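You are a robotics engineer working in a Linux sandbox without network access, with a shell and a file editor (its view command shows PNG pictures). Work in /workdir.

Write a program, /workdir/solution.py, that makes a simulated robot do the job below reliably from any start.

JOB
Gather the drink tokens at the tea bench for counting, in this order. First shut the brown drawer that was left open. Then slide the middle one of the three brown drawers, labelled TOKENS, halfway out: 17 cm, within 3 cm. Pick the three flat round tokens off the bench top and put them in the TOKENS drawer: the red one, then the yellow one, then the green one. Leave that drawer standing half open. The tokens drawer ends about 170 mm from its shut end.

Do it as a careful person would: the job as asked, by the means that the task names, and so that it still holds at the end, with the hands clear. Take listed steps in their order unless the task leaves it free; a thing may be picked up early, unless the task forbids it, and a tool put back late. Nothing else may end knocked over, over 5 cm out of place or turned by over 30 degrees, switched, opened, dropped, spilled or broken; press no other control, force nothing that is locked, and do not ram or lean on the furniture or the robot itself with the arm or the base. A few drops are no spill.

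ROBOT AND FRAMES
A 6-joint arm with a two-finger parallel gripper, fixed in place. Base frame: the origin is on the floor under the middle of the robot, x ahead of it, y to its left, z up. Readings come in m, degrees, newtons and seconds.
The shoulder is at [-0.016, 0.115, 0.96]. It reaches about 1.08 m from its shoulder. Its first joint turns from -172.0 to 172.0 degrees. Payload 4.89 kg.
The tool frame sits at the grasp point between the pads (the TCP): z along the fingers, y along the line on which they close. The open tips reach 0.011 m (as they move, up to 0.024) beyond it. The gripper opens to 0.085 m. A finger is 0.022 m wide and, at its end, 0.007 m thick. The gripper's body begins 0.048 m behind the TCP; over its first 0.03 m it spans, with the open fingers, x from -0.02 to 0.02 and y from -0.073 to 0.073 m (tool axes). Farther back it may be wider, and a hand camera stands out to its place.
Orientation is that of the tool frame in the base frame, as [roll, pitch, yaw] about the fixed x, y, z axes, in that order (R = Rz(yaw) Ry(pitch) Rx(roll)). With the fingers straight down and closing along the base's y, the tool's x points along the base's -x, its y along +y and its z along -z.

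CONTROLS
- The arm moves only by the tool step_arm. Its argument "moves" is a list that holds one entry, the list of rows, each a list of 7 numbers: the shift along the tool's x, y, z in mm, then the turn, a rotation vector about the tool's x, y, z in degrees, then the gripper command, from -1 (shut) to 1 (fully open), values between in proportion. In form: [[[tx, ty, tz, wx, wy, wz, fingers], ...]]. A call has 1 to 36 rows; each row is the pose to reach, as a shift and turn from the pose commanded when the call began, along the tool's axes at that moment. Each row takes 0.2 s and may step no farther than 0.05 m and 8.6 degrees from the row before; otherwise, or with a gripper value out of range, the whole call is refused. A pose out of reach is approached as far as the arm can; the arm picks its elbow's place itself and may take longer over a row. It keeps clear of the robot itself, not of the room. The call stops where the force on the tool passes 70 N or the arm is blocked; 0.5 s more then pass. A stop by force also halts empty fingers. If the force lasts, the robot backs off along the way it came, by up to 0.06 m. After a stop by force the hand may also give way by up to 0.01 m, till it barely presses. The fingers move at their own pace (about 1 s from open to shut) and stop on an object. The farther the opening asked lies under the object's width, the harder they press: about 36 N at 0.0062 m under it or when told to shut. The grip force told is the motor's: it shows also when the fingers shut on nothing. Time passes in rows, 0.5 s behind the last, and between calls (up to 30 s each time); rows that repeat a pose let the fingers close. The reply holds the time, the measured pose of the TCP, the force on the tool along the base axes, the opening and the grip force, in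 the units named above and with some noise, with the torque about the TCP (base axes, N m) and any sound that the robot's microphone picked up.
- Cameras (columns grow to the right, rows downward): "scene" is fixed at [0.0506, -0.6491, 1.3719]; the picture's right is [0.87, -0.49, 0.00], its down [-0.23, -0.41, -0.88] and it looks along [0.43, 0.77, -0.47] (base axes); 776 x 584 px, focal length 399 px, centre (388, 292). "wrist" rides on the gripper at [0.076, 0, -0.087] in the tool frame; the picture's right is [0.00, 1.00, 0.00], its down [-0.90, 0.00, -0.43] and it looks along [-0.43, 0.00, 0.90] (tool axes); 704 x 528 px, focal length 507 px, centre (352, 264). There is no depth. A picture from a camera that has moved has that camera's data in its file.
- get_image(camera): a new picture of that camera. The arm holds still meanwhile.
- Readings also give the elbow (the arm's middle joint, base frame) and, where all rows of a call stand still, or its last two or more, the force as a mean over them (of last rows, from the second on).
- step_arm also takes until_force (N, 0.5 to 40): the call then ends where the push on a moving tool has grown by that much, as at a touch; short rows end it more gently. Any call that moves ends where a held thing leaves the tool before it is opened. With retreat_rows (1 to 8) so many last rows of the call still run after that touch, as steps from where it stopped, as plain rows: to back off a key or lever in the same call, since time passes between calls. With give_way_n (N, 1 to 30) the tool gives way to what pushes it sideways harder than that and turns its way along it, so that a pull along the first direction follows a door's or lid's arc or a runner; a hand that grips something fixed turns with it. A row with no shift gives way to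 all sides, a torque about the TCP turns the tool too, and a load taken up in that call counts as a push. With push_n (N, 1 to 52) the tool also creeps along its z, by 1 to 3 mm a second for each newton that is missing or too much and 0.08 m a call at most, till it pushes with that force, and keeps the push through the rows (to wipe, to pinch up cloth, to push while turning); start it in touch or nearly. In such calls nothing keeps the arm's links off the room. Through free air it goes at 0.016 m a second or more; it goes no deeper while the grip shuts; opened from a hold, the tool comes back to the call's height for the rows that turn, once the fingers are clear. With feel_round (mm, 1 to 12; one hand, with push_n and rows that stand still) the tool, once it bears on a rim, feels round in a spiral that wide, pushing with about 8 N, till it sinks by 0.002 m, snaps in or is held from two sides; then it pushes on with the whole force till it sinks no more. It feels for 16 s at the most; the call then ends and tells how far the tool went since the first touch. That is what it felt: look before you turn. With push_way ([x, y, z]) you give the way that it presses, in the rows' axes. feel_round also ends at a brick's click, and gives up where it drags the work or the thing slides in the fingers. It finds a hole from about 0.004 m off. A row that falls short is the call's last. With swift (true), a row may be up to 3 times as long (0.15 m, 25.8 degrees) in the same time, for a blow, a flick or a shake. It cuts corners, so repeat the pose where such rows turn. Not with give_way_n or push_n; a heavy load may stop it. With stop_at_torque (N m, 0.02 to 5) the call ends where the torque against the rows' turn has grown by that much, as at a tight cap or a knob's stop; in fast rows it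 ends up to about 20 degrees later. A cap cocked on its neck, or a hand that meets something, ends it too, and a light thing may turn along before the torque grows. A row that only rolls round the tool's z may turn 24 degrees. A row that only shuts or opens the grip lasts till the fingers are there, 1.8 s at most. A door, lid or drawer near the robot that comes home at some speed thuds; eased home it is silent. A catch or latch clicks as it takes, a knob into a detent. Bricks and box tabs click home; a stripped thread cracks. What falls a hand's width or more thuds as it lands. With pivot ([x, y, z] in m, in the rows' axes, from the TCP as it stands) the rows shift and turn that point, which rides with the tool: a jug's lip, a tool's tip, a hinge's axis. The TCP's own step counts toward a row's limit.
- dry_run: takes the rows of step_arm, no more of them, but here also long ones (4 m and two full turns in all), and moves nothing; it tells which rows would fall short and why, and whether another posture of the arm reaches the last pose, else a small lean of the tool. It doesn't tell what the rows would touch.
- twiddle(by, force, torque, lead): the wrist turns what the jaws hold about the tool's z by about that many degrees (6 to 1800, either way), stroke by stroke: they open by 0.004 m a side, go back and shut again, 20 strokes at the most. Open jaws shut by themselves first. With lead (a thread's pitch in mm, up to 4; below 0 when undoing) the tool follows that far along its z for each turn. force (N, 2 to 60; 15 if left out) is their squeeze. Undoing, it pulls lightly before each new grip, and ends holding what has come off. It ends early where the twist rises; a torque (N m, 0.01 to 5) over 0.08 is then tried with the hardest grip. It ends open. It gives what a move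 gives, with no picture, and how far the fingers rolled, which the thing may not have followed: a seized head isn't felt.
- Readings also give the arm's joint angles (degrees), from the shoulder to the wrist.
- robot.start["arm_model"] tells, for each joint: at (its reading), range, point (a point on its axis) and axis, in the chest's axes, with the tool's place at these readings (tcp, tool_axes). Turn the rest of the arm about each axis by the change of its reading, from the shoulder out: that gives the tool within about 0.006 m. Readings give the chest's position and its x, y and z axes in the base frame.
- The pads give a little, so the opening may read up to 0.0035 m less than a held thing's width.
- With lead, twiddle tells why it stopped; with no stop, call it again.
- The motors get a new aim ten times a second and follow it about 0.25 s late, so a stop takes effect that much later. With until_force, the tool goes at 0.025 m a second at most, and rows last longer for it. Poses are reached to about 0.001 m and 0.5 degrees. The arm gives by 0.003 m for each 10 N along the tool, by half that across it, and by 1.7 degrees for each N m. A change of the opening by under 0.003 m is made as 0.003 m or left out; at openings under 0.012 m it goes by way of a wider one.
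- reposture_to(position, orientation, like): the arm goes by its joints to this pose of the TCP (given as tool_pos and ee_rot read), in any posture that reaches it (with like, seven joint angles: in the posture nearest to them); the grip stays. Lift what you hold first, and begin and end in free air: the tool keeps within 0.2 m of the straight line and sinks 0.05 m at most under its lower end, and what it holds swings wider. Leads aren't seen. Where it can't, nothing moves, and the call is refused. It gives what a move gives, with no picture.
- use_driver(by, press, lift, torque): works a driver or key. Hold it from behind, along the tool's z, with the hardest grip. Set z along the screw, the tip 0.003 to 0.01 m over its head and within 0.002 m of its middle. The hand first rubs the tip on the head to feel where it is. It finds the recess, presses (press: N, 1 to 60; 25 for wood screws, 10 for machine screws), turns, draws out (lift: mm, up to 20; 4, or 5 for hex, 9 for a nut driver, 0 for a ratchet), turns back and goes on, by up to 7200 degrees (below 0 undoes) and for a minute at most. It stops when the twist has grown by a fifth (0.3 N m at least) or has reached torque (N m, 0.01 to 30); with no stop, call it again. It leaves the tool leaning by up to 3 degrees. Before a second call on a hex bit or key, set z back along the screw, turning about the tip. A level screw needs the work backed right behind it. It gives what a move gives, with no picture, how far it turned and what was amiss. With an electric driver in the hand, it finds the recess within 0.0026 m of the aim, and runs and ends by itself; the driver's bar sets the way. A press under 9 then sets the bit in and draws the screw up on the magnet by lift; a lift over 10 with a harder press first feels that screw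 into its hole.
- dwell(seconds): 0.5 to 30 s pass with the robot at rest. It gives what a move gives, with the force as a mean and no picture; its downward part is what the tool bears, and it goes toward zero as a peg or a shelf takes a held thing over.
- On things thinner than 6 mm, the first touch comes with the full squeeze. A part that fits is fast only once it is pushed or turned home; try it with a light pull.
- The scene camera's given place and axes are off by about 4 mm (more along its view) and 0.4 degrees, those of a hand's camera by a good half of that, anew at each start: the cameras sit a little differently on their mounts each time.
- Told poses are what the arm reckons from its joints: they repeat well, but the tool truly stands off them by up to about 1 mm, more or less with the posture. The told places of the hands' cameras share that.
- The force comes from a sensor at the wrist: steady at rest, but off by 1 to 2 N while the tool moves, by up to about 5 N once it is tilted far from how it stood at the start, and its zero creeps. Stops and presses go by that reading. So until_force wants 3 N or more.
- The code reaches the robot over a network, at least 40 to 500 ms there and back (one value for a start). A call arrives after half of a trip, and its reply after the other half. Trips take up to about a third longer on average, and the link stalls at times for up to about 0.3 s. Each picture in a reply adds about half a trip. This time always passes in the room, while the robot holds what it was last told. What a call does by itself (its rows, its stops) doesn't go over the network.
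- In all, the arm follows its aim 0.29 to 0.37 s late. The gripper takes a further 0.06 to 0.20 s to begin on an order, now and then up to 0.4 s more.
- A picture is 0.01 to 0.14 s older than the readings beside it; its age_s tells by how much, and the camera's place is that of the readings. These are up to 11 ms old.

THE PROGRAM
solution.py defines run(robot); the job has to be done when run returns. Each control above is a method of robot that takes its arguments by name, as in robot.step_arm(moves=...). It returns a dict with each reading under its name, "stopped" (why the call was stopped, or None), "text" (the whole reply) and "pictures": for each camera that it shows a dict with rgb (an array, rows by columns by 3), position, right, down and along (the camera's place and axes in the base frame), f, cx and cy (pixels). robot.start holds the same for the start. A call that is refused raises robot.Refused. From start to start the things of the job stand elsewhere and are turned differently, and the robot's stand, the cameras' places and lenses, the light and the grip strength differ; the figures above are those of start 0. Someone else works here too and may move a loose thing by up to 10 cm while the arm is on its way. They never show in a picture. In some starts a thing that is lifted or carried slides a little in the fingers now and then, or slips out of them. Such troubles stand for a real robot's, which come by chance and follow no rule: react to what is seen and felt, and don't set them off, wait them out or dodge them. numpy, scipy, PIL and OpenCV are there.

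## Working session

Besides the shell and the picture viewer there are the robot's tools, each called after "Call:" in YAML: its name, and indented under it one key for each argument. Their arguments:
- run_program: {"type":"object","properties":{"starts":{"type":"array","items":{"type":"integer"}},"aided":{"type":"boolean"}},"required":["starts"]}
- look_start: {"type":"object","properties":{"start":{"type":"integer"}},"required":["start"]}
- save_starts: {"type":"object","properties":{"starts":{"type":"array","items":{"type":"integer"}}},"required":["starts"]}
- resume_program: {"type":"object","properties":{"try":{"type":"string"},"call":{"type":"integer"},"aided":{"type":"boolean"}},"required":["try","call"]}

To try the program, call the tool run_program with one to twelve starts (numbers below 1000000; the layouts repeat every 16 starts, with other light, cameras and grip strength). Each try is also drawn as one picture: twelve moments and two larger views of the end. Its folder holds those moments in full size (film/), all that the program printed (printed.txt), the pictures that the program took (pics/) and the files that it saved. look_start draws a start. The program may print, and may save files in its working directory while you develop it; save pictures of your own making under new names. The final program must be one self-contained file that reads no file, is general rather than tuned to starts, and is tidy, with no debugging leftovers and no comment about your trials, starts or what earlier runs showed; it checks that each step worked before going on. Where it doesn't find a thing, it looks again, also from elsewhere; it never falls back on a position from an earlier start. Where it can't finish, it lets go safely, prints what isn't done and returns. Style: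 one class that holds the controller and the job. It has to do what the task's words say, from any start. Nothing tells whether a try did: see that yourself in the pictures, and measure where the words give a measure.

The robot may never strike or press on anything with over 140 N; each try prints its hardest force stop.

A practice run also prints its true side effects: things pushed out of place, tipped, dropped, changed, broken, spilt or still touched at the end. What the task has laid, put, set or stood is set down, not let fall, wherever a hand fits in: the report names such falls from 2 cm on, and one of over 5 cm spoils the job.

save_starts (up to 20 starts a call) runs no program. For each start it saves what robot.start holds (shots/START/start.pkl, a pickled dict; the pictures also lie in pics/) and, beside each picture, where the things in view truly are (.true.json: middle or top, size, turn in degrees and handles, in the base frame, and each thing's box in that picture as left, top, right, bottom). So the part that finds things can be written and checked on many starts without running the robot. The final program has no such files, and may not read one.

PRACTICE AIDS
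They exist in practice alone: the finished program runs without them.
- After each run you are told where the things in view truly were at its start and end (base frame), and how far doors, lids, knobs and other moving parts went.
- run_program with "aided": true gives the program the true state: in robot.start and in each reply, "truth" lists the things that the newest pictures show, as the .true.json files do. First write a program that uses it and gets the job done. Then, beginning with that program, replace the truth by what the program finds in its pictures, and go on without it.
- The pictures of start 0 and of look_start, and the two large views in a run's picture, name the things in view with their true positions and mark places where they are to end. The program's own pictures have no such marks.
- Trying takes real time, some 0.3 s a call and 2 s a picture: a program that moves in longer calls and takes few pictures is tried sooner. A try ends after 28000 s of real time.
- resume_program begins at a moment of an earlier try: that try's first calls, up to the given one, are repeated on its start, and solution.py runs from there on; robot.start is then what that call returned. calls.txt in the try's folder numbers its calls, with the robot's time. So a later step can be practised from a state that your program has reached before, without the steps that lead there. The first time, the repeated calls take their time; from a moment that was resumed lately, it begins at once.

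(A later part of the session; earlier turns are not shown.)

View /tmp/end.png

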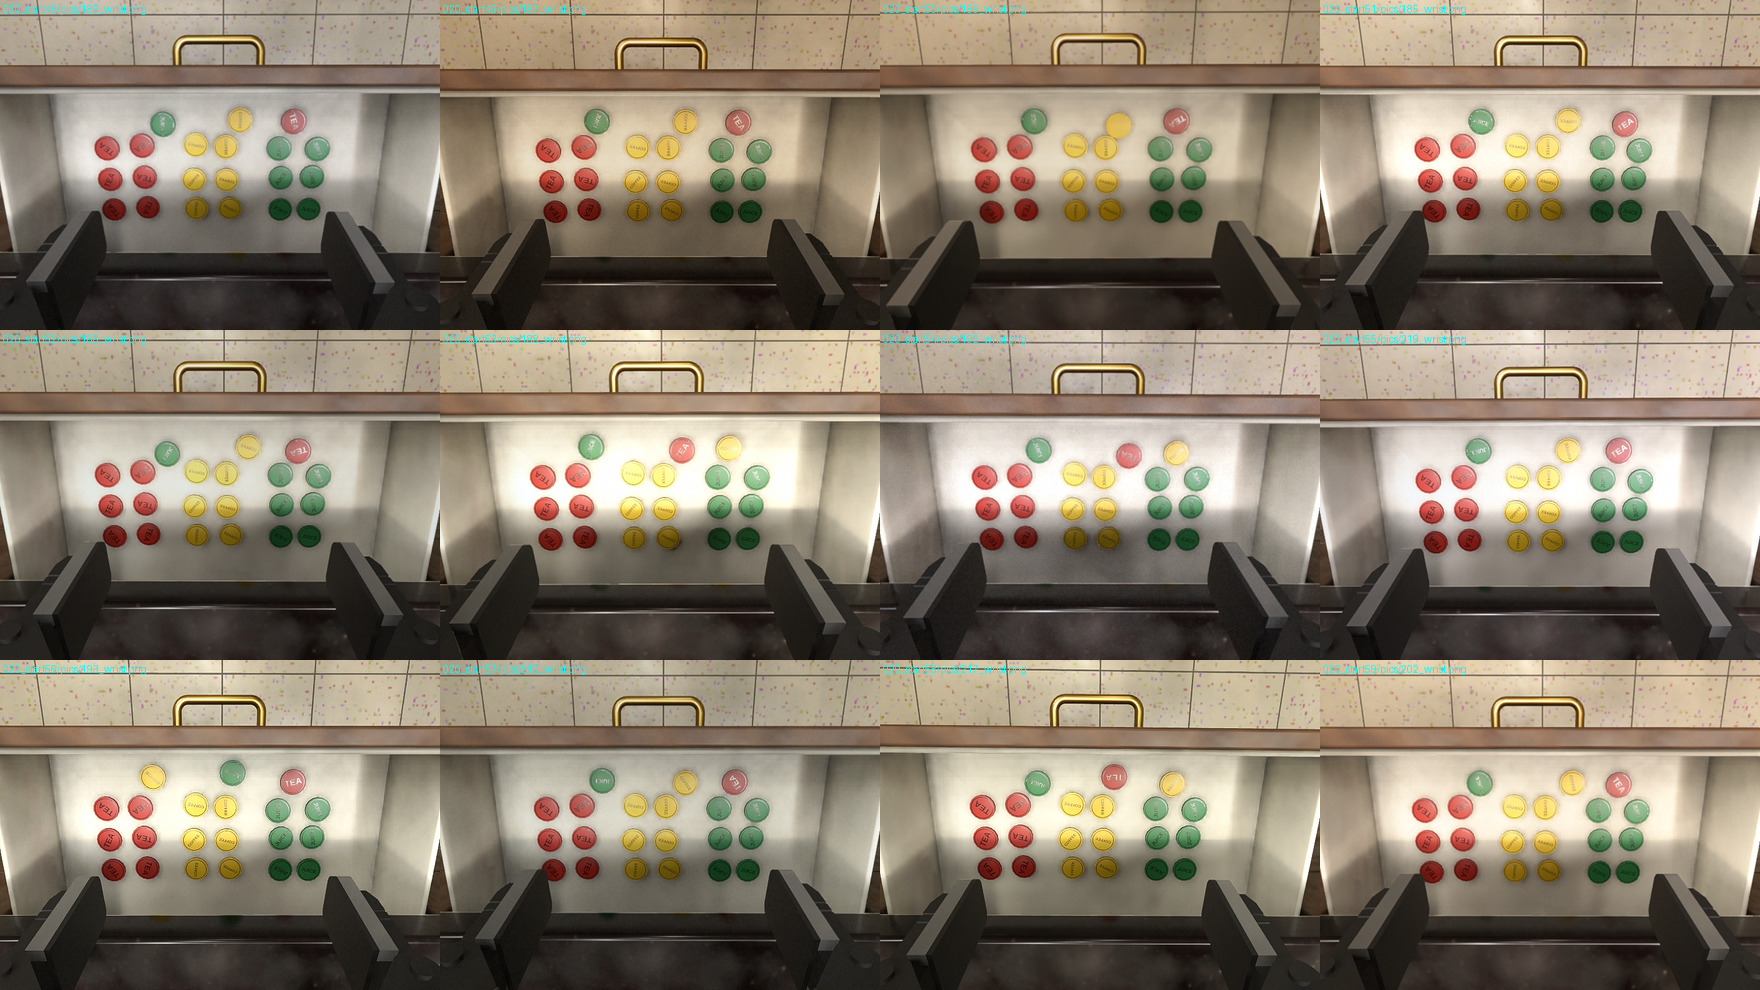

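View /workdir/runs/020_start58/film.png

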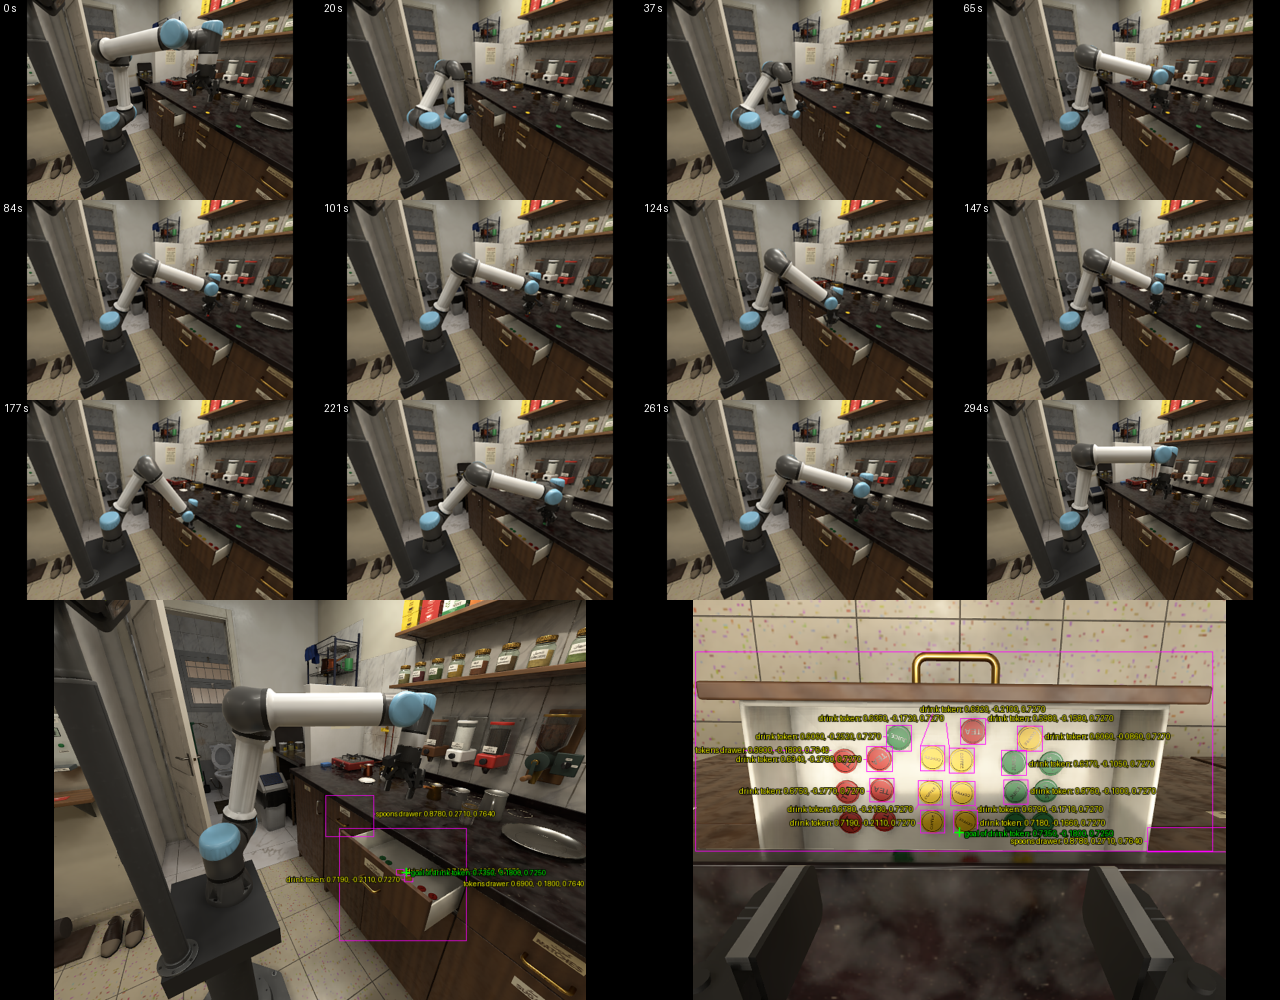

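Call:
run_program:
  starts: [60,61,62,63,18,28,29,30,38,39,41,43]

```text
start 60: the program ran to its end; ended at 334 s after 216 calls; force stops 1, the hardest at 74 N; side effects: none; picture: runs/021_start60/film.png
truly, at the start (base frame, m): spoons drawer middle [0.778, 0.221, 0.764], slid to 0.15 (shut 0.0, open 0.336); tokens drawer middle [0.928, -0.23, 0.764], slid to 0.0 (shut 0.0, open 0.336); drink token middle [0.838, -0.081, 0.922], turned -168.0 degrees; drink token middle [0.807, -0.234, 0.922], turned -176.0 degrees; drink token middle [0.786, -0.382, 0.922], turned -16.0 degrees
truly, at the end (base frame, m): spoons drawer middle [0.928, 0.221, 0.764], slid to 0.0002 (shut 0.0, open 0.336); tokens drawer middle [0.741, -0.23, 0.764], slid to 0.1873 (shut 0.0, open 0.336); drink token middle [0.652, -0.138, 0.727], turned 70.0 degrees; inside of the tokens drawer top [0.786, -0.23, 0.725], turned 0.0 degrees; drink token middle [0.653, -0.199, 0.727], turned -109.0 degrees; drink token middle [0.65, -0.31, 0.727], turned -162.0 degrees; drink token middle [0.684, -0.221, 0.727], turned 1.0 degrees; drink token middle [0.683, -0.26, 0.727], turned -102.0 degrees; drink token middle [0.73, -0.221, 0.727], turned -106.0 degrees; drink token middle [0.729, -0.263, 0.727], turned 139.0 degrees; drink token middle [0.687, -0.153, 0.727], turned -178.0 degrees; drink token middle [0.684, -0.328, 0.727], turned -54.0 degrees; drink token middle [0.727, -0.15, 0.727], turned 146.0 degrees; drink token middle [0.769, -0.216, 0.727], turned -119.0 degrees; drink token middle [0.77, -0.261, 0.727], turned 174.0 degrees; drink token middle [0.726, -0.327, 0.727], turned -104.0 degrees
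truly, parts that move: spoons drawer slides from 0 (shut) to 336 (open) mm: 150 at the start, 0.2 to 150.4 on the way, 0.2 at the end; tokens drawer slides from 0 (shut) to 336 (open) mm: 0 at the start, 0 to 187.7 on the way, 187.3 at the end; coffee cupboard door turns from 0 (shut) to 110 (open) degrees: 0 at the start, 0 to 0 on the way, 0 at the end; tea cupboard door turns from 0 (shut) to 110 (open) degrees: 0 at the start, 0 to 0 on the way, 0 at the end; matches drawer slides from 0 (shut) to 336 (open) mm: 0 at the start, 0 to 0 on the way, 0 at the end
The red token was lost from the fingers; looking for it again.
The red token was lost from the fingers; looking for it again.
The red token was lost from the fingers; looking for it again.
The green token was lost from the fingers; looking for it again.
Done. The TOKENS drawer stands 187 mm open.

start 61: the program ran to its end; ended at 322 s after 202 calls; force stops 0; side effects: none; picture: runs/021_start61/film.png
truly, at the start (base frame, m): spoons drawer middle [0.728, 0.271, 0.764], slid to 0.15 (shut 0.0, open 0.336); tokens drawer middle [0.878, -0.18, 0.764], slid to 0.0 (shut 0.0, open 0.336); drink token middle [0.817, 0.085, 0.922], turned 138.0 degrees; drink token middle [0.718, -0.126, 0.922], turned 140.0 degrees; drink token middle [0.79, -0.306, 0.922], turned 169.0 degrees
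truly, at the end (base frame, m): spoons drawer middle [0.878, 0.271, 0.764], slid to 0.0 (shut 0.0, open 0.336); tokens drawer middle [0.692, -0.18, 0.764], slid to 0.1866 (shut 0.0, open 0.336); drink token middle [0.6, -0.144, 0.727], turned -148.0 degrees; inside of the tokens drawer top [0.737, -0.18, 0.725], turned 0.0 degrees; drink token middle [0.6, -0.084, 0.727], turned -145.0 degrees; drink token middle [0.6, -0.256, 0.727], turned -38.0 degrees; drink token middle [0.635, -0.171, 0.727], turned 1.0 degrees; drink token middle [0.634, -0.21, 0.727], turned -102.0 degrees; drink token middle [0.681, -0.171, 0.727], turned -106.0 degrees; drink token middle [0.68, -0.213, 0.727], turned 139.0 degrees; drink token middle [0.636, -0.102, 0.727], turned -178.0 degrees; drink token middle [0.634, -0.277, 0.727], turned -54.0 degrees; drink token middle [0.678, -0.1, 0.727], turned 146.0 degrees; drink token middle [0.72, -0.166, 0.727], turned -119.0 degrees; drink token middle [0.72, -0.211, 0.727], turned 174.0 degrees; drink token middle [0.677, -0.277, 0.727], turned -104.0 degrees
truly, parts that move: spoons drawer slides from 0 (shut) to 336 (open) mm: 150 at the start, -0 to 150 on the way, 0 at the end; tokens drawer slides from 0 (shut) to 336 (open) mm: 0 at the start, 0 to 186.6 on the way, 186.6 at the end; coffee cupboard door turns from 0 (shut) to 110 (open) degrees: 0 at the start, 0 to 0 on the way, 0 at the end; tea cupboard door turns from 0 (shut) to 110 (open) degrees: 0 at the start, 0 to 0 on the way, 0 at the end; matches drawer slides from 0 (shut) to 336 (open) mm: 0 at the start, 0 to 0 on the way, 0 at the end
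The red token was lost from the fingers; looking for it again.
The yellow token was lost from the fingers; looking for it again.
The green token was lost from the fingers; looking for it again.
Done. The TOKENS drawer stands 187 mm open.

start 62: the program ran to its end; ended at 324 s after 165 calls; force stops 0; side effects: none; picture: runs/021_start62/film.png
truly, at the start (base frame, m): spoons drawer middle [0.778, 0.271, 0.764], slid to 0.15 (shut 0.0, open 0.336); tokens drawer middle [0.928, -0.18, 0.764], slid to 0.0 (shut 0.0, open 0.336); drink token middle [0.835, 0.063, 0.922], turned 6.0 degrees; drink token middle [0.81, -0.123, 0.922], turned -64.0 degrees; drink token middle [0.786, -0.323, 0.922], turned 33.0 degrees
truly, at the end (base frame, m): spoons drawer middle [0.928, 0.271, 0.764], slid to 0.0 (shut 0.0, open 0.336); tokens drawer middle [0.74, -0.18, 0.764], slid to 0.1885 (shut 0.0, open 0.336); drink token middle [0.651, -0.093, 0.727], turned 72.0 degrees; inside of the tokens drawer top [0.785, -0.18, 0.725], turned 0.0 degrees; drink token middle [0.659, -0.25, 0.727], turned -20.0 degrees; drink token middle [0.651, -0.157, 0.727], turned 128.0 degrees; drink token middle [0.686, -0.173, 0.727], turned 1.0 degrees; drink token middle [0.682, -0.21, 0.727], turned -102.0 degrees; drink token middle [0.729, -0.171, 0.727], turned -106.0 degrees; drink token middle [0.728, -0.213, 0.727], turned 139.0 degrees; drink token middle [0.689, -0.106, 0.727], turned -179.0 degrees; drink token middle [0.685, -0.279, 0.727], turned -54.0 degrees; drink token middle [0.726, -0.1, 0.727], turned 146.0 degrees; drink token middle [0.768, -0.166, 0.727], turned -119.0 degrees; drink token middle [0.768, -0.211, 0.727], turned 174.0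 degrees; drink token middle [0.725, -0.277, 0.727], turned -104.0 degrees
truly, parts that move: spoons drawer slides from 0 (shut) to 336 (open) mm: 150 at the start, -0 to 150.3 on the way, 0 at the end; tokens drawer slides from 0 (shut) to 336 (open) mm: 0 at the start, 0 to 189 on the way, 188.5 at the end; coffee cupboard door turns from 0 (shut) to 110 (open) degrees: 0 at the start, 0 to 0 on the way, 0 at the end; tea cupboard door turns from 0 (shut) to 110 (open) degrees: 0 at the start, 0 to 0 on the way, 0 at the end; matches drawer slides from 0 (shut) to 336 (open) mm: 0 at the start, 0 to 0 on the way, 0 at the end
Done. The TOKENS drawer stands 188 mm open.

start 63: the program ran to its end; ended at 276 s after 158 calls; force stops 0; side effects: none; picture: runs/021_start63/film.png
truly, at the start (base frame, m): spoons drawer middle [0.778, 0.321, 0.764], slid to 0.15 (shut 0.0, open 0.336); tokens drawer middle [0.928, -0.13, 0.764], slid to 0.0 (shut 0.0, open 0.336); drink token middle [0.783, 0.103, 0.922], turned 86.0 degrees; drink token middle [0.768, -0.127, 0.922], turned -121.0 degrees; drink token middle [0.881, -0.25, 0.922], turned -94.0 degrees
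truly, at the end (base frame, m): spoons drawer middle [0.928, 0.321, 0.764], slid to 0.0 (shut 0.0, open 0.336); tokens drawer middle [0.741, -0.13, 0.764], slid to 0.1872 (shut 0.0, open 0.336); drink token middle [0.655, -0.086, 0.727], turned 126.0 degrees; inside of the tokens drawer top [0.786, -0.13, 0.725], turned 0.0 degrees; drink token middle [0.657, -0.023, 0.727], turned -69.0 degrees; drink token middle [0.654, -0.2, 0.727], turned -17.0 degrees; drink token middle [0.685, -0.121, 0.727], turned 1.0 degrees; drink token middle [0.683, -0.16, 0.727], turned -102.0 degrees; drink token middle [0.73, -0.121, 0.727], turned -106.0 degrees; drink token middle [0.729, -0.163, 0.727], turned 139.0 degrees; drink token middle [0.686, -0.053, 0.727], turned -178.0 degrees; drink token middle [0.727, -0.05, 0.727], turned 146.0 degrees; drink token middle [0.684, -0.227, 0.727], turned -54.0 degrees; drink token middle [0.769, -0.116, 0.727], turned -119.0 degrees; drink token middle [0.77, -0.161, 0.727], turned 174.0 degrees; drink token middle [0.726, -0.227, 0.727], turned -104.0 degrees
truly, parts that move: spoons drawer slides from 0 (shut) to 336 (open) mm: 150 at the start, -0 to 150 on the way, 0 at the end; tokens drawer slides from 0 (shut) to 336 (open) mm: 0 at the start, 0 to 187.4 on the way, 187.2 at the end; coffee cupboard door turns from 0 (shut) to 110 (open) degrees: 0 at the start, 0 to 0 on the way, 0 at the end; tea cupboard door turns from 0 (shut) to 110 (open) degrees: 0 at the start, 0 to 0 on the way, 0 at the end; matches drawer slides from 0 (shut) to 336 (open) mm: 0 at the start, 0 to 0 on the way, 0 at the end
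Done. The TOKENS drawer stands 187 mm open.

start 18: the program ran to its end; ended at 259 s after 160 calls; force stops 0; side effects: none; picture: runs/021_start18/film.png
truly, at the start (base frame, m): spoons drawer middle [0.678, 0.221, 0.764], slid to 0.15 (shut 0.0, open 0.336); tokens drawer middle [0.828, -0.23, 0.764], slid to 0.0 (shut 0.0, open 0.336); drink token middle [0.692, -0.014, 0.922], turned -121.0 degrees; drink token middle [0.725, -0.208, 0.922], turned 87.0 degrees; drink token middle [0.668, -0.367, 0.922], turned 96.0 degrees; teaspoon middle [0.656, 0.114, 0.729], turned 4.0 degrees; teaspoon middle [0.655, 0.069, 0.729], turned -1.0 degrees; teaspoon middle [0.653, 0.155, 0.729], turned -3.0 degrees; teaspoon middle [0.652, 0.195, 0.729], turned -3.0 degrees; teaspoon middle [0.652, 0.239, 0.729], turned -1.0 degrees
truly, at the end (base frame, m): spoons drawer middle [0.828, 0.221, 0.764], slid to 0.0 (shut 0.0, open 0.336); tokens drawer middle [0.64, -0.23, 0.764], slid to 0.188 (shut 0.0, open 0.336); drink token middle [0.553, -0.138, 0.727], turned -57.0 degrees; inside of the tokens drawer top [0.685, -0.23, 0.725], turned 0.0 degrees; drink token middle [0.553, -0.201, 0.727], turned 160.0 degrees; drink token middle [0.555, -0.301, 0.727], turned -178.0 degrees; drink token middle [0.584, -0.221, 0.727], turned 1.0 degrees; drink token middle [0.583, -0.26, 0.727], turned -102.0 degrees; drink token middle [0.629, -0.221, 0.727], turned -106.0 degrees; drink token middle [0.629, -0.263, 0.727], turned 139.0 degrees; drink token middle [0.586, -0.153, 0.727], turned -178.0 degrees; drink token middle [0.584, -0.328, 0.727], turned -54.0 degrees; drink token middle [0.627, -0.15, 0.727], turned 146.0 degrees; drink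 token middle [0.669, -0.216, 0.727], turned -119.0 degrees; drink token middle [0.669, -0.261, 0.727], turned 174.0 degrees; drink token middle [0.626, -0.327, 0.727], turned -104.0 degrees
truly, parts that move: spoons drawer slides from 0 (shut) to 336 (open) mm: 150 at the start, 0 to 150.2 on the way, 0 at the end; tokens drawer slides from 0 (shut) to 336 (open) mm: 0 at the start, 0 to 188.2 on the way, 188 at the end; coffee cupboard door turns from 0 (shut) to 110 (open) degrees: 0 at the start, 0 to 0 on the way, 0 at the end; tea cupboard door turns from 0 (shut) to 110 (open) degrees: 0 at the start, 0 to 0 on the way, 0 at the end; matches drawer slides from 0 (shut) to 336 (open) mm: 0 at the start, 0 to 0 on the way, 0 at the end
Done. The TOKENS drawer stands 188 mm open.

start 28: the program ran to its end; ended at 279 s after 155 calls; force stops 0; side effects: none; picture: runs/021_start28/film.png
truly, at the start (base frame, m): spoons drawer middle [0.778, 0.221, 0.764], slid to 0.15 (shut 0.0, open 0.336); tokens drawer middle [0.928, -0.23, 0.764], slid to 0.0 (shut 0.0, open 0.336); drink token middle [0.838, -0.081, 0.922], turned -168.0 degrees; drink token middle [0.807, -0.234, 0.922], turned -176.0 degrees; drink token middle [0.786, -0.382, 0.922], turned -16.0 degrees
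truly, at the end (base frame, m): spoons drawer middle [0.928, 0.221, 0.764], slid to -0.0 (shut 0.0, open 0.336); tokens drawer middle [0.74, -0.23, 0.764], slid to 0.1883 (shut 0.0, open 0.336); drink token middle [0.652, -0.131, 0.727], turned -110.0 degrees; inside of the tokens drawer top [0.785, -0.23, 0.725], turned 0.0 degrees; drink token middle [0.649, -0.201, 0.727], turned -78.0 degrees; drink token middle [0.654, -0.303, 0.727], turned 72.0 degrees; drink token middle [0.683, -0.221, 0.727], turned 1.0 degrees; drink token middle [0.682, -0.26, 0.727], turned -102.0 degrees; drink token middle [0.729, -0.221, 0.727], turned -106.0 degrees; drink token middle [0.728, -0.263, 0.727], turned 139.0 degrees; drink token middle [0.686, -0.153, 0.727], turned -178.0 degrees; drink token middle [0.684, -0.328, 0.727], turned -54.0 degrees; drink token middle [0.726, -0.15, 0.727], turned 146.0 degrees; drink token middle [0.768, -0.216, 0.727], turned -119.0 degrees; drink token middle [0.769, -0.261, 0.727], turned 174.0 degrees; drink token middle [0.725, -0.327, 0.727], turned -104.0 degrees
truly, parts that move: spoons drawer slides from 0 (shut) to 336 (open) mm: 150 at the start, -0 to 150 on the way, -0 at the end; tokens drawer slides from 0 (shut) to 336 (open) mm: 0 at the start, 0 to 188.5 on the way, 188.3 at the end; coffee cupboard door turns from 0 (shut) to 110 (open) degrees: 0 at the start, 0 to 0 on the way, 0 at the end; tea cupboard door turns from 0 (shut) to 110 (open) degrees: 0 at the start, 0 to 0 on the way, 0 at the end; matches drawer slides from 0 (shut) to 336 (open) mm: 0 at the start, 0 to 0 on the way, 0 at the end
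Done. The TOKENS drawer stands 188 mm open.

start 29: the program ran to its end; ended at 249 s after 157 calls; force stops 0; side effects: none; picture: runs/021_start29/film.png
truly, at the start (base frame, m): spoons drawer middle [0.728, 0.271, 0.764], slid to 0.15 (shut 0.0, open 0.336); tokens drawer middle [0.878, -0.18, 0.764], slid to 0.0 (shut 0.0, open 0.336); drink token middle [0.718, -0.126, 0.922], turned 140.0 degrees; drink token middle [0.79, -0.306, 0.922], turned 169.0 degrees
truly, at the end (base frame, m): spoons drawer middle [0.878, 0.271, 0.764], slid to 0.0 (shut 0.0, open 0.336); tokens drawer middle [0.69, -0.18, 0.764], slid to 0.188 (shut 0.0, open 0.336); drink token middle [0.606, -0.139, 0.727], turned 177.0 degrees; inside of the tokens drawer top [0.735, -0.18, 0.725], turned 0.0 degrees; drink token middle [0.609, -0.076, 0.727], turned -162.0 degrees; drink token middle [0.607, -0.249, 0.727], turned -107.0 degrees; drink token middle [0.634, -0.171, 0.727], turned 1.0 degrees; drink token middle [0.633, -0.21, 0.727], turned -102.0 degrees; drink token middle [0.679, -0.171, 0.727], turned -106.0 degrees; drink token middle [0.679, -0.213, 0.727], turned 139.0 degrees; drink token middle [0.635, -0.102, 0.727], turned -178.0 degrees; drink token middle [0.677, -0.1, 0.727], turned 146.0 degrees; drink token middle [0.633, -0.277, 0.727], turned -54.0 degrees; drink token middle [0.718, -0.166, 0.727], turned -119.0 degrees; drink token middle [0.719, -0.211, 0.727], turned 174.0 degrees; drink token middle [0.676, -0.277, 0.727], turned -104.0 degrees
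truly, parts that move: spoons drawer slides from 0 (shut) to 336 (open) mm: 150 at the start, -0 to 150.1 on the way, 0 at the end; tokens drawer slides from 0 (shut) to 336 (open) mm: 0 at the start, 0 to 188.1 on the way, 188 at the end; coffee cupboard door turns from 0 (shut) to 110 (open) degrees: 0 at the start, 0 to 0 on the way, 0 at the end; tea cupboard door turns from 0 (shut) to 110 (open) degrees: 0 at the start, 0 to 0 on the way, 0 at the end; matches drawer slides from 0 (shut) to 336 (open) mm: 0 at the start, 0 to 0 on the way, 0 at the end
Done. The TOKENS drawer stands 185 mm open.

start 30: the program ran to its end; ended at 292 s after 172 calls; force stops 0; side effects: none; picture: runs/021_start30/film.png
truly, at the start (base frame, m): spoons drawer middle [0.778, 0.271, 0.764], slid to 0.15 (shut 0.0, open 0.336); tokens drawer middle [0.928, -0.18, 0.764], slid to 0.0 (shut 0.0, open 0.336); drink token middle [0.835, 0.063, 0.922], turned 6.0 degrees; drink token middle [0.81, -0.123, 0.922], turned -64.0 degrees; drink token middle [0.786, -0.323, 0.922], turned 33.0 degrees
truly, at the end (base frame, m): spoons drawer middle [0.928, 0.271, 0.764], slid to -0.0 (shut 0.0, open 0.336); tokens drawer middle [0.741, -0.18, 0.764], slid to 0.1867 (shut 0.0, open 0.336); drink token middle [0.648, -0.153, 0.727], turned 104.0 degrees; inside of the tokens drawer top [0.787, -0.18, 0.725], turned 0.0 degrees; drink token middle [0.659, -0.07, 0.727], turned -18.0 degrees; drink token middle [0.653, -0.244, 0.727], turned -160.0 degrees; drink token middle [0.685, -0.171, 0.727], turned 1.0 degrees; drink token middle [0.684, -0.21, 0.727], turned -102.0 degrees; drink token middle [0.731, -0.171, 0.727], turned -106.0 degrees;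 drink token middle [0.686, -0.102, 0.727], turned -178.0 degrees; drink token middle [0.73, -0.213, 0.727], turned 139.0 degrees; drink token middle [0.728, -0.1, 0.727], turned 146.0 degrees; drink token middle [0.684, -0.277, 0.727], turned -54.0 degrees; drink token middle [0.77, -0.166, 0.727], turned -119.0 degrees; drink token middle [0.77, -0.211, 0.727], turned 174.0 degrees; drink token middle [0.727, -0.277, 0.727], turned -104.0 degrees
truly, parts that move: spoons drawer slides from 0 (shut) to 336 (open) mm: 150 at the start, -0 to 150 on the way, -0 at the end; tokens drawer slides from 0 (shut) to 336 (open) mm: 0 at the start, 0 to 186.8 on the way, 186.7 at the end; coffee cupboard door turns from 0 (shut) to 110 (open) degrees: 0 at the start, 0 to 0 on the way, 0 at the end; tea cupboard door turns from 0 (shut) to 110 (open) degrees: 0 at the start, 0 to 0 on the way, 0 at the end
The green token was lost from the fingers; looking for it again.
Done. The TOKENS drawer stands 186 mm open.

start 38: the program ran to its end; ended at 291 s after 155 calls; force stops 0; side effects: none; picture: runs/021_start38/film.png
truly, at the start (base frame, m): spoons drawer middle [0.778, 0.321, 0.764], slid to 0.15 (shut 0.0, open 0.336); tokens drawer middle [0.928, -0.13, 0.764], slid to 0.0 (shut 0.0, open 0.336); drink token middle [0.778, 0.024, 0.922], turned -147.0 degrees; drink token middle [0.834, -0.086, 0.922], turned 57.0 degrees; drink token middle [0.865, -0.297, 0.922], turned -67.0 degrees; teaspoon middle [0.755, 0.169, 0.729], turned -1.0 degrees; teaspoon middle [0.756, 0.214, 0.729], turned 4.0 degrees; teaspoon middle [0.753, 0.255, 0.729], turned -3.0 degrees; teaspoon middle [0.752, 0.295, 0.729], turned -3.0 degrees
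truly, at the end (base frame, m): spoons drawer middle [0.928, 0.321, 0.764], slid to 0.0 (shut 0.0, open 0.336); tokens drawer middle [0.741, -0.13, 0.764], slid to 0.1867 (shut 0.0, open 0.336); drink token middle [0.654, -0.028, 0.727], turned -107.0 degrees; inside of the tokens drawer top [0.787, -0.13, 0.725], turned 0.0 degrees; drink token middle [0.652, -0.094, 0.727], turned 125.0 degrees; drink token middle [0.65, -0.203, 0.727], turned 18.0 degrees; drink token middle [0.685, -0.121, 0.727], turned 1.0 degrees; drink token middle [0.684, -0.16, 0.727], turned -102.0 degrees; drink token middle [0.73, -0.121, 0.727], turned -106.0 degrees; drink token middle [0.73, -0.163, 0.727], turned 139.0 degrees; drink token middle [0.686, -0.052, 0.727], turned -178.0 degrees; drink token middle [0.684, -0.227, 0.727], turned -54.0 degrees; drink token middle [0.728, -0.05, 0.727], turned 146.0 degrees; drink token middle [0.77, -0.116, 0.727], turned -119.0 degrees; drink token middle [0.77, -0.161, 0.727], turned 174.0 degrees; drink token middle [0.727, -0.227, 0.727], turned -104.0 degrees
truly, parts that move: spoons drawer slides from 0 (shut) to 336 (open) mm: 150 at the start, -0 to 150 on the way, 0 at the end; tokens drawer slides from 0 (shut) to 336 (open) mm: 0 at the start, 0 to 186.9 on the way, 186.7 at the end; coffee cupboard door turns from 0 (shut) to 110 (open) degrees: 0 at the start, 0 to 0 on the way, 0 at the end; tea cupboard door turns from 0 (shut) to 110 (open) degrees: 0 at the start, 0 to 0 on the way, 0 at the end; matches drawer slides from 0 (shut) to 336 (open) mm: 0 at the start, 0 to 0 on the way, 0 at the end
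Done. The TOKENS drawer stands 187 mm open.

start 39: the program ran to its end; ended at 331 s after 207 calls; force stops 0; side effects: none; picture: runs/021_start39/film.png
truly, at the start (base frame, m): spoons drawer middle [0.678, 0.271, 0.764], slid to 0.15 (shut 0.0, open 0.336); tokens drawer middle [0.828, -0.18, 0.764], slid to 0.0 (shut 0.0, open 0.336); drink token middle [0.694, 0.004, 0.922], turned 50.0 degrees; drink token middle [0.758, -0.128, 0.922], turned 40.0 degrees; drink token middle [0.707, -0.303, 0.922], turned 86.0 degrees
truly, at the end (base frame, m): spoons drawer middle [0.828, 0.271, 0.764], slid to 0.0 (shut 0.0, open 0.336); tokens drawer middle [0.641, -0.18, 0.764], slid to 0.1868 (shut 0.0, open 0.336); drink token middle [0.553, -0.136, 0.727], turned 127.0 degrees; inside of the tokens drawer top [0.687, -0.18, 0.725], turned 0.0 degrees; drink token middle [0.557, -0.076, 0.727], turned -50.0 degrees; drink token middle [0.559, -0.244, 0.727], turned 166.0 degrees; drink token middle [0.585, -0.171, 0.727], turned 1.0 degrees; drink token middle [0.584, -0.21, 0.727], turned -102.0 degrees; drink token middle [0.63, -0.171, 0.727], turned -106.0 degrees; drink token middle [0.586, -0.102, 0.727], turned -178.0 degrees; drink token middle [0.63, -0.213, 0.727], turned 139.0 degrees; drink token middle [0.628, -0.1, 0.727], turned 146.0 degrees; drink token middle [0.584, -0.277, 0.727], turned -54.0 degrees; drink token middle [0.67, -0.166, 0.727], turned -119.0 degrees; drink token middle [0.67, -0.211, 0.727], turned 174.0 degrees; drink token middle [0.627, -0.277, 0.727], turned -104.0 degrees
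truly, parts that move: spoons drawer slides from 0 (shut) to 336 (open) mm: 150 at the start, -0 to 150 on the way, 0 at the end; tokens drawer slides from 0 (shut) to 336 (open) mm: 0 at the start, 0 to 187.1 on the way, 186.8 at the end; coffee cupboard door turns from 0 (shut) to 110 (open) degrees: 0 at the start, 0 to 0 on the way, 0 at the end; tea cupboard door turns from 0 (shut) to 110 (open) degrees: 0 at the start, 0 to 0 on the way, 0 at the end; matches drawer slides from 0 (shut) to 336 (open) mm: 0 at the start, 0 to 0 on the way, 0 at the end
The yellow token was lost from the fingers; looking for it again.
The yellow token was lost from the fingers; looking for it again.
The yellow token was lost from the fingers; looking for it again.
Done. The TOKENS drawer stands 187 mm open.

start 41: the program ran to its end; ended at 311 s after 200 calls; force stops 0; side effects: none; picture: runs/021_start41/film.png
truly, at the start (base frame, m): spoons drawer middle [0.778, 0.271, 0.764], slid to 0.15 (shut 0.0, open 0.336); tokens drawer middle [0.928, -0.18, 0.764], slid to 0.0 (shut 0.0, open 0.336); drink token middle [0.792, -0.014, 0.922], turned 148.0 degrees; drink token middle [0.896, -0.159, 0.922], turned -30.0 degrees; drink token middle [0.826, -0.341, 0.922], turned -180.0 degrees
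truly, at the end (base frame, m): spoons drawer middle [0.928, 0.271, 0.764], slid to 0.0 (shut 0.0, open 0.336); tokens drawer middle [0.741, -0.18, 0.764], slid to 0.1875 (shut 0.0, open 0.336); drink token middle [0.653, -0.088, 0.727], turned -147.0 degrees; inside of the tokens drawer top [0.786, -0.18, 0.725], turned 0.0 degrees; drink token middle [0.656, -0.148, 0.727], turned 72.0 degrees; drink token middle [0.648, -0.263, 0.727], turned -24.0 degrees; drink token middle [0.686, -0.172, 0.727], turned 1.0 degrees; drink token middle [0.683, -0.21, 0.727], turned -102.0 degrees; drink token middle [0.73, -0.171, 0.727], turned -106.0 degrees; drink token middle [0.729, -0.213, 0.727], turned 139.0 degrees; drink token middle [0.689, -0.105, 0.727], turned -178.0 degrees; drink token middle [0.685, -0.279, 0.727], turned -54.0 degrees; drink token middle [0.727, -0.1, 0.727], turned 146.0 degrees; drink token middle [0.769, -0.166, 0.727], turned -119.0 degrees; drink token middle [0.769, -0.211, 0.727], turned 174.0 degrees; drink token middle [0.726, -0.277, 0.727], turned -104.0 degrees
truly, parts that move: spoons drawer slides from 0 (shut) to 336 (open) mm: 150 at the start, -0 to 150.2 on the way, 0 at the end; tokens drawer slides from 0 (shut) to 336 (open) mm: 0 at the start, 0 to 187.9 on the way, 187.5 at the end; coffee cupboard door turns from 0 (shut) to 110 (open) degrees: 0 at the start, 0 to 0 on the way, 0 at the end; tea cupboard door turns from 0 (shut) to 110 (open) degrees: 0 at the start, 0 to 0 on the way, 0 at the end; matches drawer slides from 0 (shut) to 336 (open) mm: 0 at the start, 0 to 0 on the way, 0 at the end
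The yellow token was lost from the fingers; looking for it again.
The green token was lost from the fingers; looking for it again.
The green token was lost from the fingers; looking for it again.
Done. The TOKENS drawer stands 188 mm open.

start 43: the program ran to its end; ended at 268 s after 157 calls; force stops 0; side effects: none; picture: runs/021_start43/film.png
truly, at the start (base frame, m): spoons drawer middle [0.778, 0.271, 0.764], slid to 0.15 (shut 0.0, open 0.336); tokens drawer middle [0.928, -0.18, 0.764], slid to 0.0 (shut 0.0, open 0.336); drink token middle [0.841, 0.016, 0.922], turned -25.0 degrees; drink token middle [0.84, -0.19, 0.922], turned -119.0 degrees; drink token middle [0.771, -0.349, 0.922], turned 107.0 degrees
truly, at the end (base frame, m): spoons drawer middle [0.928, 0.271, 0.764], slid to 0.0 (shut 0.0, open 0.336); tokens drawer middle [0.741, -0.18, 0.764], slid to 0.1872 (shut 0.0, open 0.336); drink token middle [0.655, -0.079, 0.727], turned 37.0 degrees; inside of the tokens drawer top [0.786, -0.18, 0.725], turned 0.0 degrees; drink token middle [0.651, -0.144, 0.727], turned -35.0 degrees; drink token middle [0.652, -0.253, 0.727], turned -166.0 degrees; drink token middle [0.685, -0.171, 0.727], turned 1.0 degrees; drink token middle [0.683, -0.21, 0.727], turned -102.0 degrees; drink token middle [0.73, -0.171, 0.727], turned -106.0 degrees; drink token middle [0.729, -0.213, 0.727], turned 139.0 degrees; drink token middle [0.686, -0.103, 0.727], turned -178.0 degrees; drink token middle [0.684, -0.277, 0.727], turned -54.0 degrees; drink token middle [0.727, -0.1, 0.727], turned 146.0 degrees; drink token middle [0.769, -0.166, 0.727], turned -119.0 degrees; drink token middle [0.77, -0.211, 0.727], turned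 174.0 degrees; drink token middle [0.726, -0.277, 0.727], turned -104.0 degrees
truly, parts that move: spoons drawer slides from 0 (shut) to 336 (open) mm: 150 at the start, -0 to 150 on the way, 0 at the end; tokens drawer slides from 0 (shut) to 336 (open) mm: 0 at the start, 0 to 187.3 on the way, 187.2 at the end; coffee cupboard door turns from 0 (shut) to 110 (open) degrees: 0 at the start, 0 to 0 on the way, 0 at the end; tea cupboard door turns from 0 (shut) to 110 (open) degrees: 0 at the start, 0 to 0 on the way, 0 at the end; matches drawer slides from 0 (shut) to 336 (open) mm: 0 at the start, 0 to 0 on the way, 0 at the end
Done. The TOKENS drawer stands 187 mm open.
```

```bash
cd /workdir; cat runs/021_start60/printed.txt; awk '{printf "%s:%s:%s%s  ", $1,$2,substr($4,1,4), (NF>4? "["$5" "$6" "$7" "$8" "$9" "$10"]":"")} END{print ""}' runs/021_start60/calls.txt | fold -w 200; ls runs/021_start60/film runs/021_start60/pics | grep png | tr '\n' ' '
```

```text
The red token was lost from the fingers; looking for it again.
The red token was lost from the fingers; looking for it again.
The red token was lost from the fingers; looking for it again.
The green token was lost from the fingers; looking for it again.
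Done. The TOKENS drawer stands 187 mm open.
1:0.0:dry_  2:3.8:step  3:3.8:get_  4:4.4:dry_  5:6.1:step  6:6.2:get_  7:7.1:dry_  8:8.8:step  9:8.8:get_  10:9.1:dry_  11:10.8:step  12:10.8:get_  13:11.7:dry_  14:13.4:step  15:13.5:get_  16:14.0:d
ry_  17:18.8:step  18:18.8:get_  19:23.8:step  20:26.3:step  21:29.2:step  22:31.1:step  23:33.5:step  24:34.8:step  25:34.8:get_  26:37.5:step  27:37.7:dry_  28:42.0:step  29:42.1:get_  30:43.9:step 
 31:47.4:step  32:48.3:step  33:50.8:step  34:54.8:step  35:56.9:step  36:58.2:step  37:59.9:step  38:63.4:step  39:63.5:get_  40:65.7:dry_  41:67.2:step  42:67.2:get_  43:67.5:dry_  44:69.2:step  45:
69.2:get_  46:69.5:dry_  47:70.8:step  48:70.9:get_  49:72.0:step  50:74.4:step  51:74.4:get_  52:75.5:step  53:77.0:step  54:78.4:step  55:81.9:step  56:84.2:step  57:85.9:step  58:86.8:step  59:86.9
:dry_  60:90.6:step  61:90.6:get_  62:90.9:dry_  63:92.4:step  64:92.5:get_  65:93.6:step  66:96.0:step  67:96.0:get_  68:97.1:step  69:98.6:step  70:100.0:step  71:101.7:step  72:103.4:step  73:104.3
:step  74:104.4:dry_  75:106.3:step  76:106.4:get_  77:106.7:dry_  78:108.0:step  79:108.0:get_  80:109.2:step  81:111.4:step  82:111.5:get_  83:112.6:step  84:114.2:step  85:115.5:step  86:118.4:step
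  87:120.1:step  88:121.0:step  89:121.0:dry_  90:124.0:step  91:124.0:get_  92:124.3:dry_  93:125.6:step  94:125.7:get_  95:126.8:step  96:129.0:step  97:129.1:get_  98:130.2:step  99:131.7:step  100
:133.0:step  101:136.7:step  102:138.9:step  103:140.4:step  104:141.3:step  105:142.6:step  106:143.5:step  107:146.7:step  108:148.2:step  109:149.7:step  110:153.1:step  111:154.4:step  112:156.0:s
tep  113:157.7:step  114:159.0:step  115:159.9:step  116:162.6:step  117:166.2:step  118:169.9:step  119:171.2:step  120:173.9:step  121:178.3:step  122:179.6:step  123:180.5:step  124:182.8:step  125
:182.8:get_  126:185.0:dry_  127:186.3:step  128:186.4:get_  129:186.7:dry_  130:188.0:step  131:188.1:get_  132:189.2:step  133:191.4:step  134:191.5:get_  135:192.6:step  136:194.1:step  137:195.4:s
tep  138:199.3:step  139:201.5:step  140:203.0:step  141:203.9:step  142:205.2:step  143:206.2:step  144:209.4:step  145:210.9:step  146:212.4:step  147:215.7:step  148:217.2:step  149:218.8:step  150
:220.3:step  151:221.6:step  152:222.6:step  153:225.3:step  154:228.8:step  155:232.4:step  156:233.7:step  157:236.4:step  158:240.8:step  159:242.1:step  160:243.0:step  161:245.3:step  162:245.4:g
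et_  163:247.6:dry_  164:249.3:step  165:249.4:get_  166:249.7:dry_  167:251.0:step  168:251.0:get_  169:252.2:step  170:254.5:step  171:254.6:get_  172:255.7:step  173:257.2:step  174:258.6:step  175
:262.7:step  176:264.2:step  177:265.8:step  178:266.7:step  179:266.7:dry_  180:270.8:step  181:270.9:get_  182:271.2:dry_  183:272.5:step  184:272.6:get_  185:273.7:step  186:276.1:step  187:276.1:g
et_  188:277.3:step  189:279.0:step  190:280.3:step  191:284.5:step  192:286.6:step  193:288.1:step  194:289.1:step  195:290.6:step  196:291.5:step  197:294.6:step  198:296.1:step  199:297.6:step  200
:300.9:step  201:302.5:step  202:304.1:step  203:305.6:step  204:306.9:step  205:307.8:step  206:310.5:step  207:314.1:step  208:317.8:step  209:318.9:step  210:321.6:step  211:325.9:step  212:327.2:s
tep  213:328.1:step  214:330.4:step  215:330.5:get_  216:334.2:step  
00_0s.png 01_19s.png 02_42s.png 03_60s.png 04_84s.png 05_102s.png 06_129s.png 07_156s.png 08_199s.png 09_236s.png 10_295s.png 11_334s.png 000_scene.png 000_wrist.png 003_wrist.png 007_wrist.png 010_wrist.png 013_wrist.png 017_wrist.png 021_wrist.png 031_wrist.png 036_wrist.png 049_wrist.png 053_wrist.png 056_wrist.png 060_wrist.png 063_wrist.png 076_wrist.png 079_wrist.png 083_wrist.png 093_wrist.png 097_wrist.png 100_wrist.png 111_wrist.png 114_wrist.png 118_wrist.png 151_wrist.png 154_wrist.png 158_wrist.png 161_wrist.png 193_wrist.png 197_wrist.png 200_wrist.png 203_wrist.png 214_wrist.png 217_wrist.png 220_wrist.png 252_wrist.png 
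```

View /workdir/runs/021_start60/film.png

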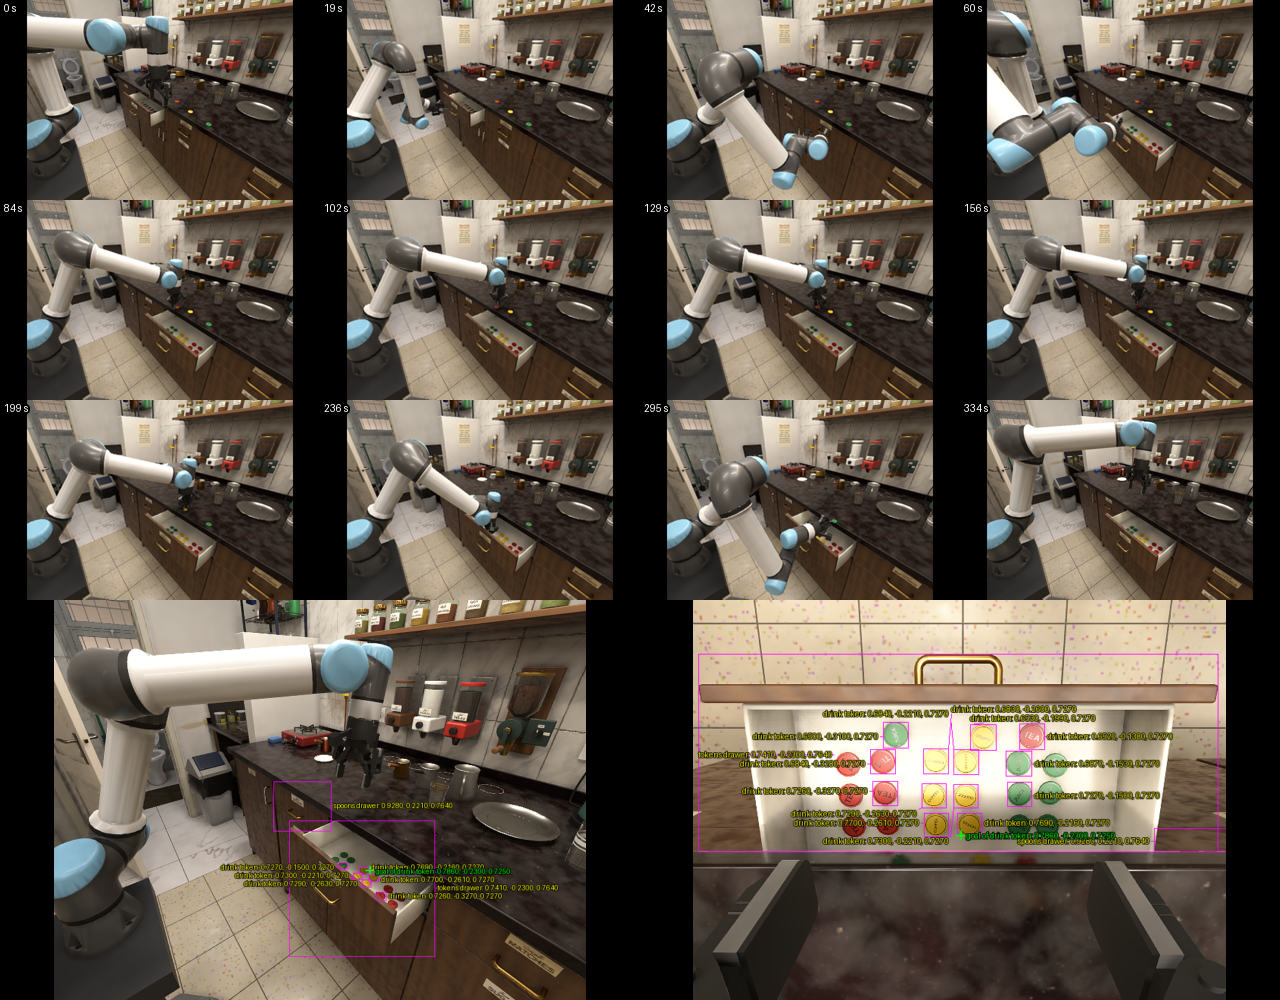

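```bash
cd /workdir; cp main.py main_021.py; cat main.py dbg.py > solution.py
```

```text
(no output)
```

Call:
run_program:
  starts: [60]
  aided: true

```text
start 60: the program ran to its end; ended at 280 s after 187 calls; force stops 0; side effects: tea token was dropped, not set down; drink token was let fall 20 cm into its place; picture: runs/022_start60/film.png
truly, at the start (base frame, m): spoons drawer middle [0.778, 0.221, 0.764], slid to 0.15 (shut 0.0, open 0.336); tokens drawer middle [0.928, -0.23, 0.764], slid to 0.0 (shut 0.0, open 0.336); drink token middle [0.838, -0.081, 0.922], turned -168.0 degrees; drink token middle [0.807, -0.234, 0.922], turned -176.0 degrees; drink token middle [0.786, -0.382, 0.922], turned -16.0 degrees
truly, at the end (base frame, m): spoons drawer middle [0.928, 0.221, 0.764], slid to 0.0002 (shut 0.0, open 0.336); tokens drawer middle [0.74, -0.23, 0.764], slid to 0.1883 (shut 0.0, open 0.336); drink token middle [0.698, -0.126, 0.73], turned -125.0 degrees; inside of the tokens drawer top [0.785, -0.23, 0.725], turned 0.0 degrees; drink token middle [0.652, -0.138, 0.727], turned -87.0 degrees; drink token middle [0.653, -0.31, 0.727], turned 70.0 degrees; drink token middle [0.683, -0.221, 0.727], turned 1.0 degrees; drink token middle [0.682, -0.26, 0.727], turned -102.0 degrees; drink token middle [0.729, -0.221, 0.727], turned -106.0 degrees; drink token middle [0.728, -0.263, 0.727], turned 139.0 degrees; drink token middle [0.684, -0.154, 0.727], turned -178.0 degrees; drink token middle [0.687, -0.33, 0.727], turned -54.0 degrees; drink token middle [0.726, -0.15, 0.727], turned 146.0 degrees; drink token middle [0.768, -0.216, 0.727], turned -119.0 degrees; drink token middle [0.769, -0.261, 0.727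], turned 174.0 degrees; drink token middle [0.725, -0.327, 0.727], turned -104.0 degrees
truly, parts that move: spoons drawer slides from 0 (shut) to 336 (open) mm: 150 at the start, 0.2 to 150.4 on the way, 0.2 at the end; tokens drawer slides from 0 (shut) to 336 (open) mm: 0 at the start, 0 to 188.5 on the way, 188.3 at the end; coffee cupboard door turns from 0 (shut) to 110 (open) degrees: 0 at the start, 0 to 0 on the way, 0 at the end; tea cupboard door turns from 0 (shut) to 110 (open) degrees: 0 at the start, 0 to 0 on the way, 0 at the end; matches drawer slides from 0 (shut) to 336 (open) mm: 0 at the start, 0 to 0 on the way, 0 at the end
The red token was lost from the fingers; looking for it again.
The red token was lost from the fingers; looking for it again.
The red token fell into the drawer; it was not set down.
Done. The TOKENS drawer stands 188 mm open.
```

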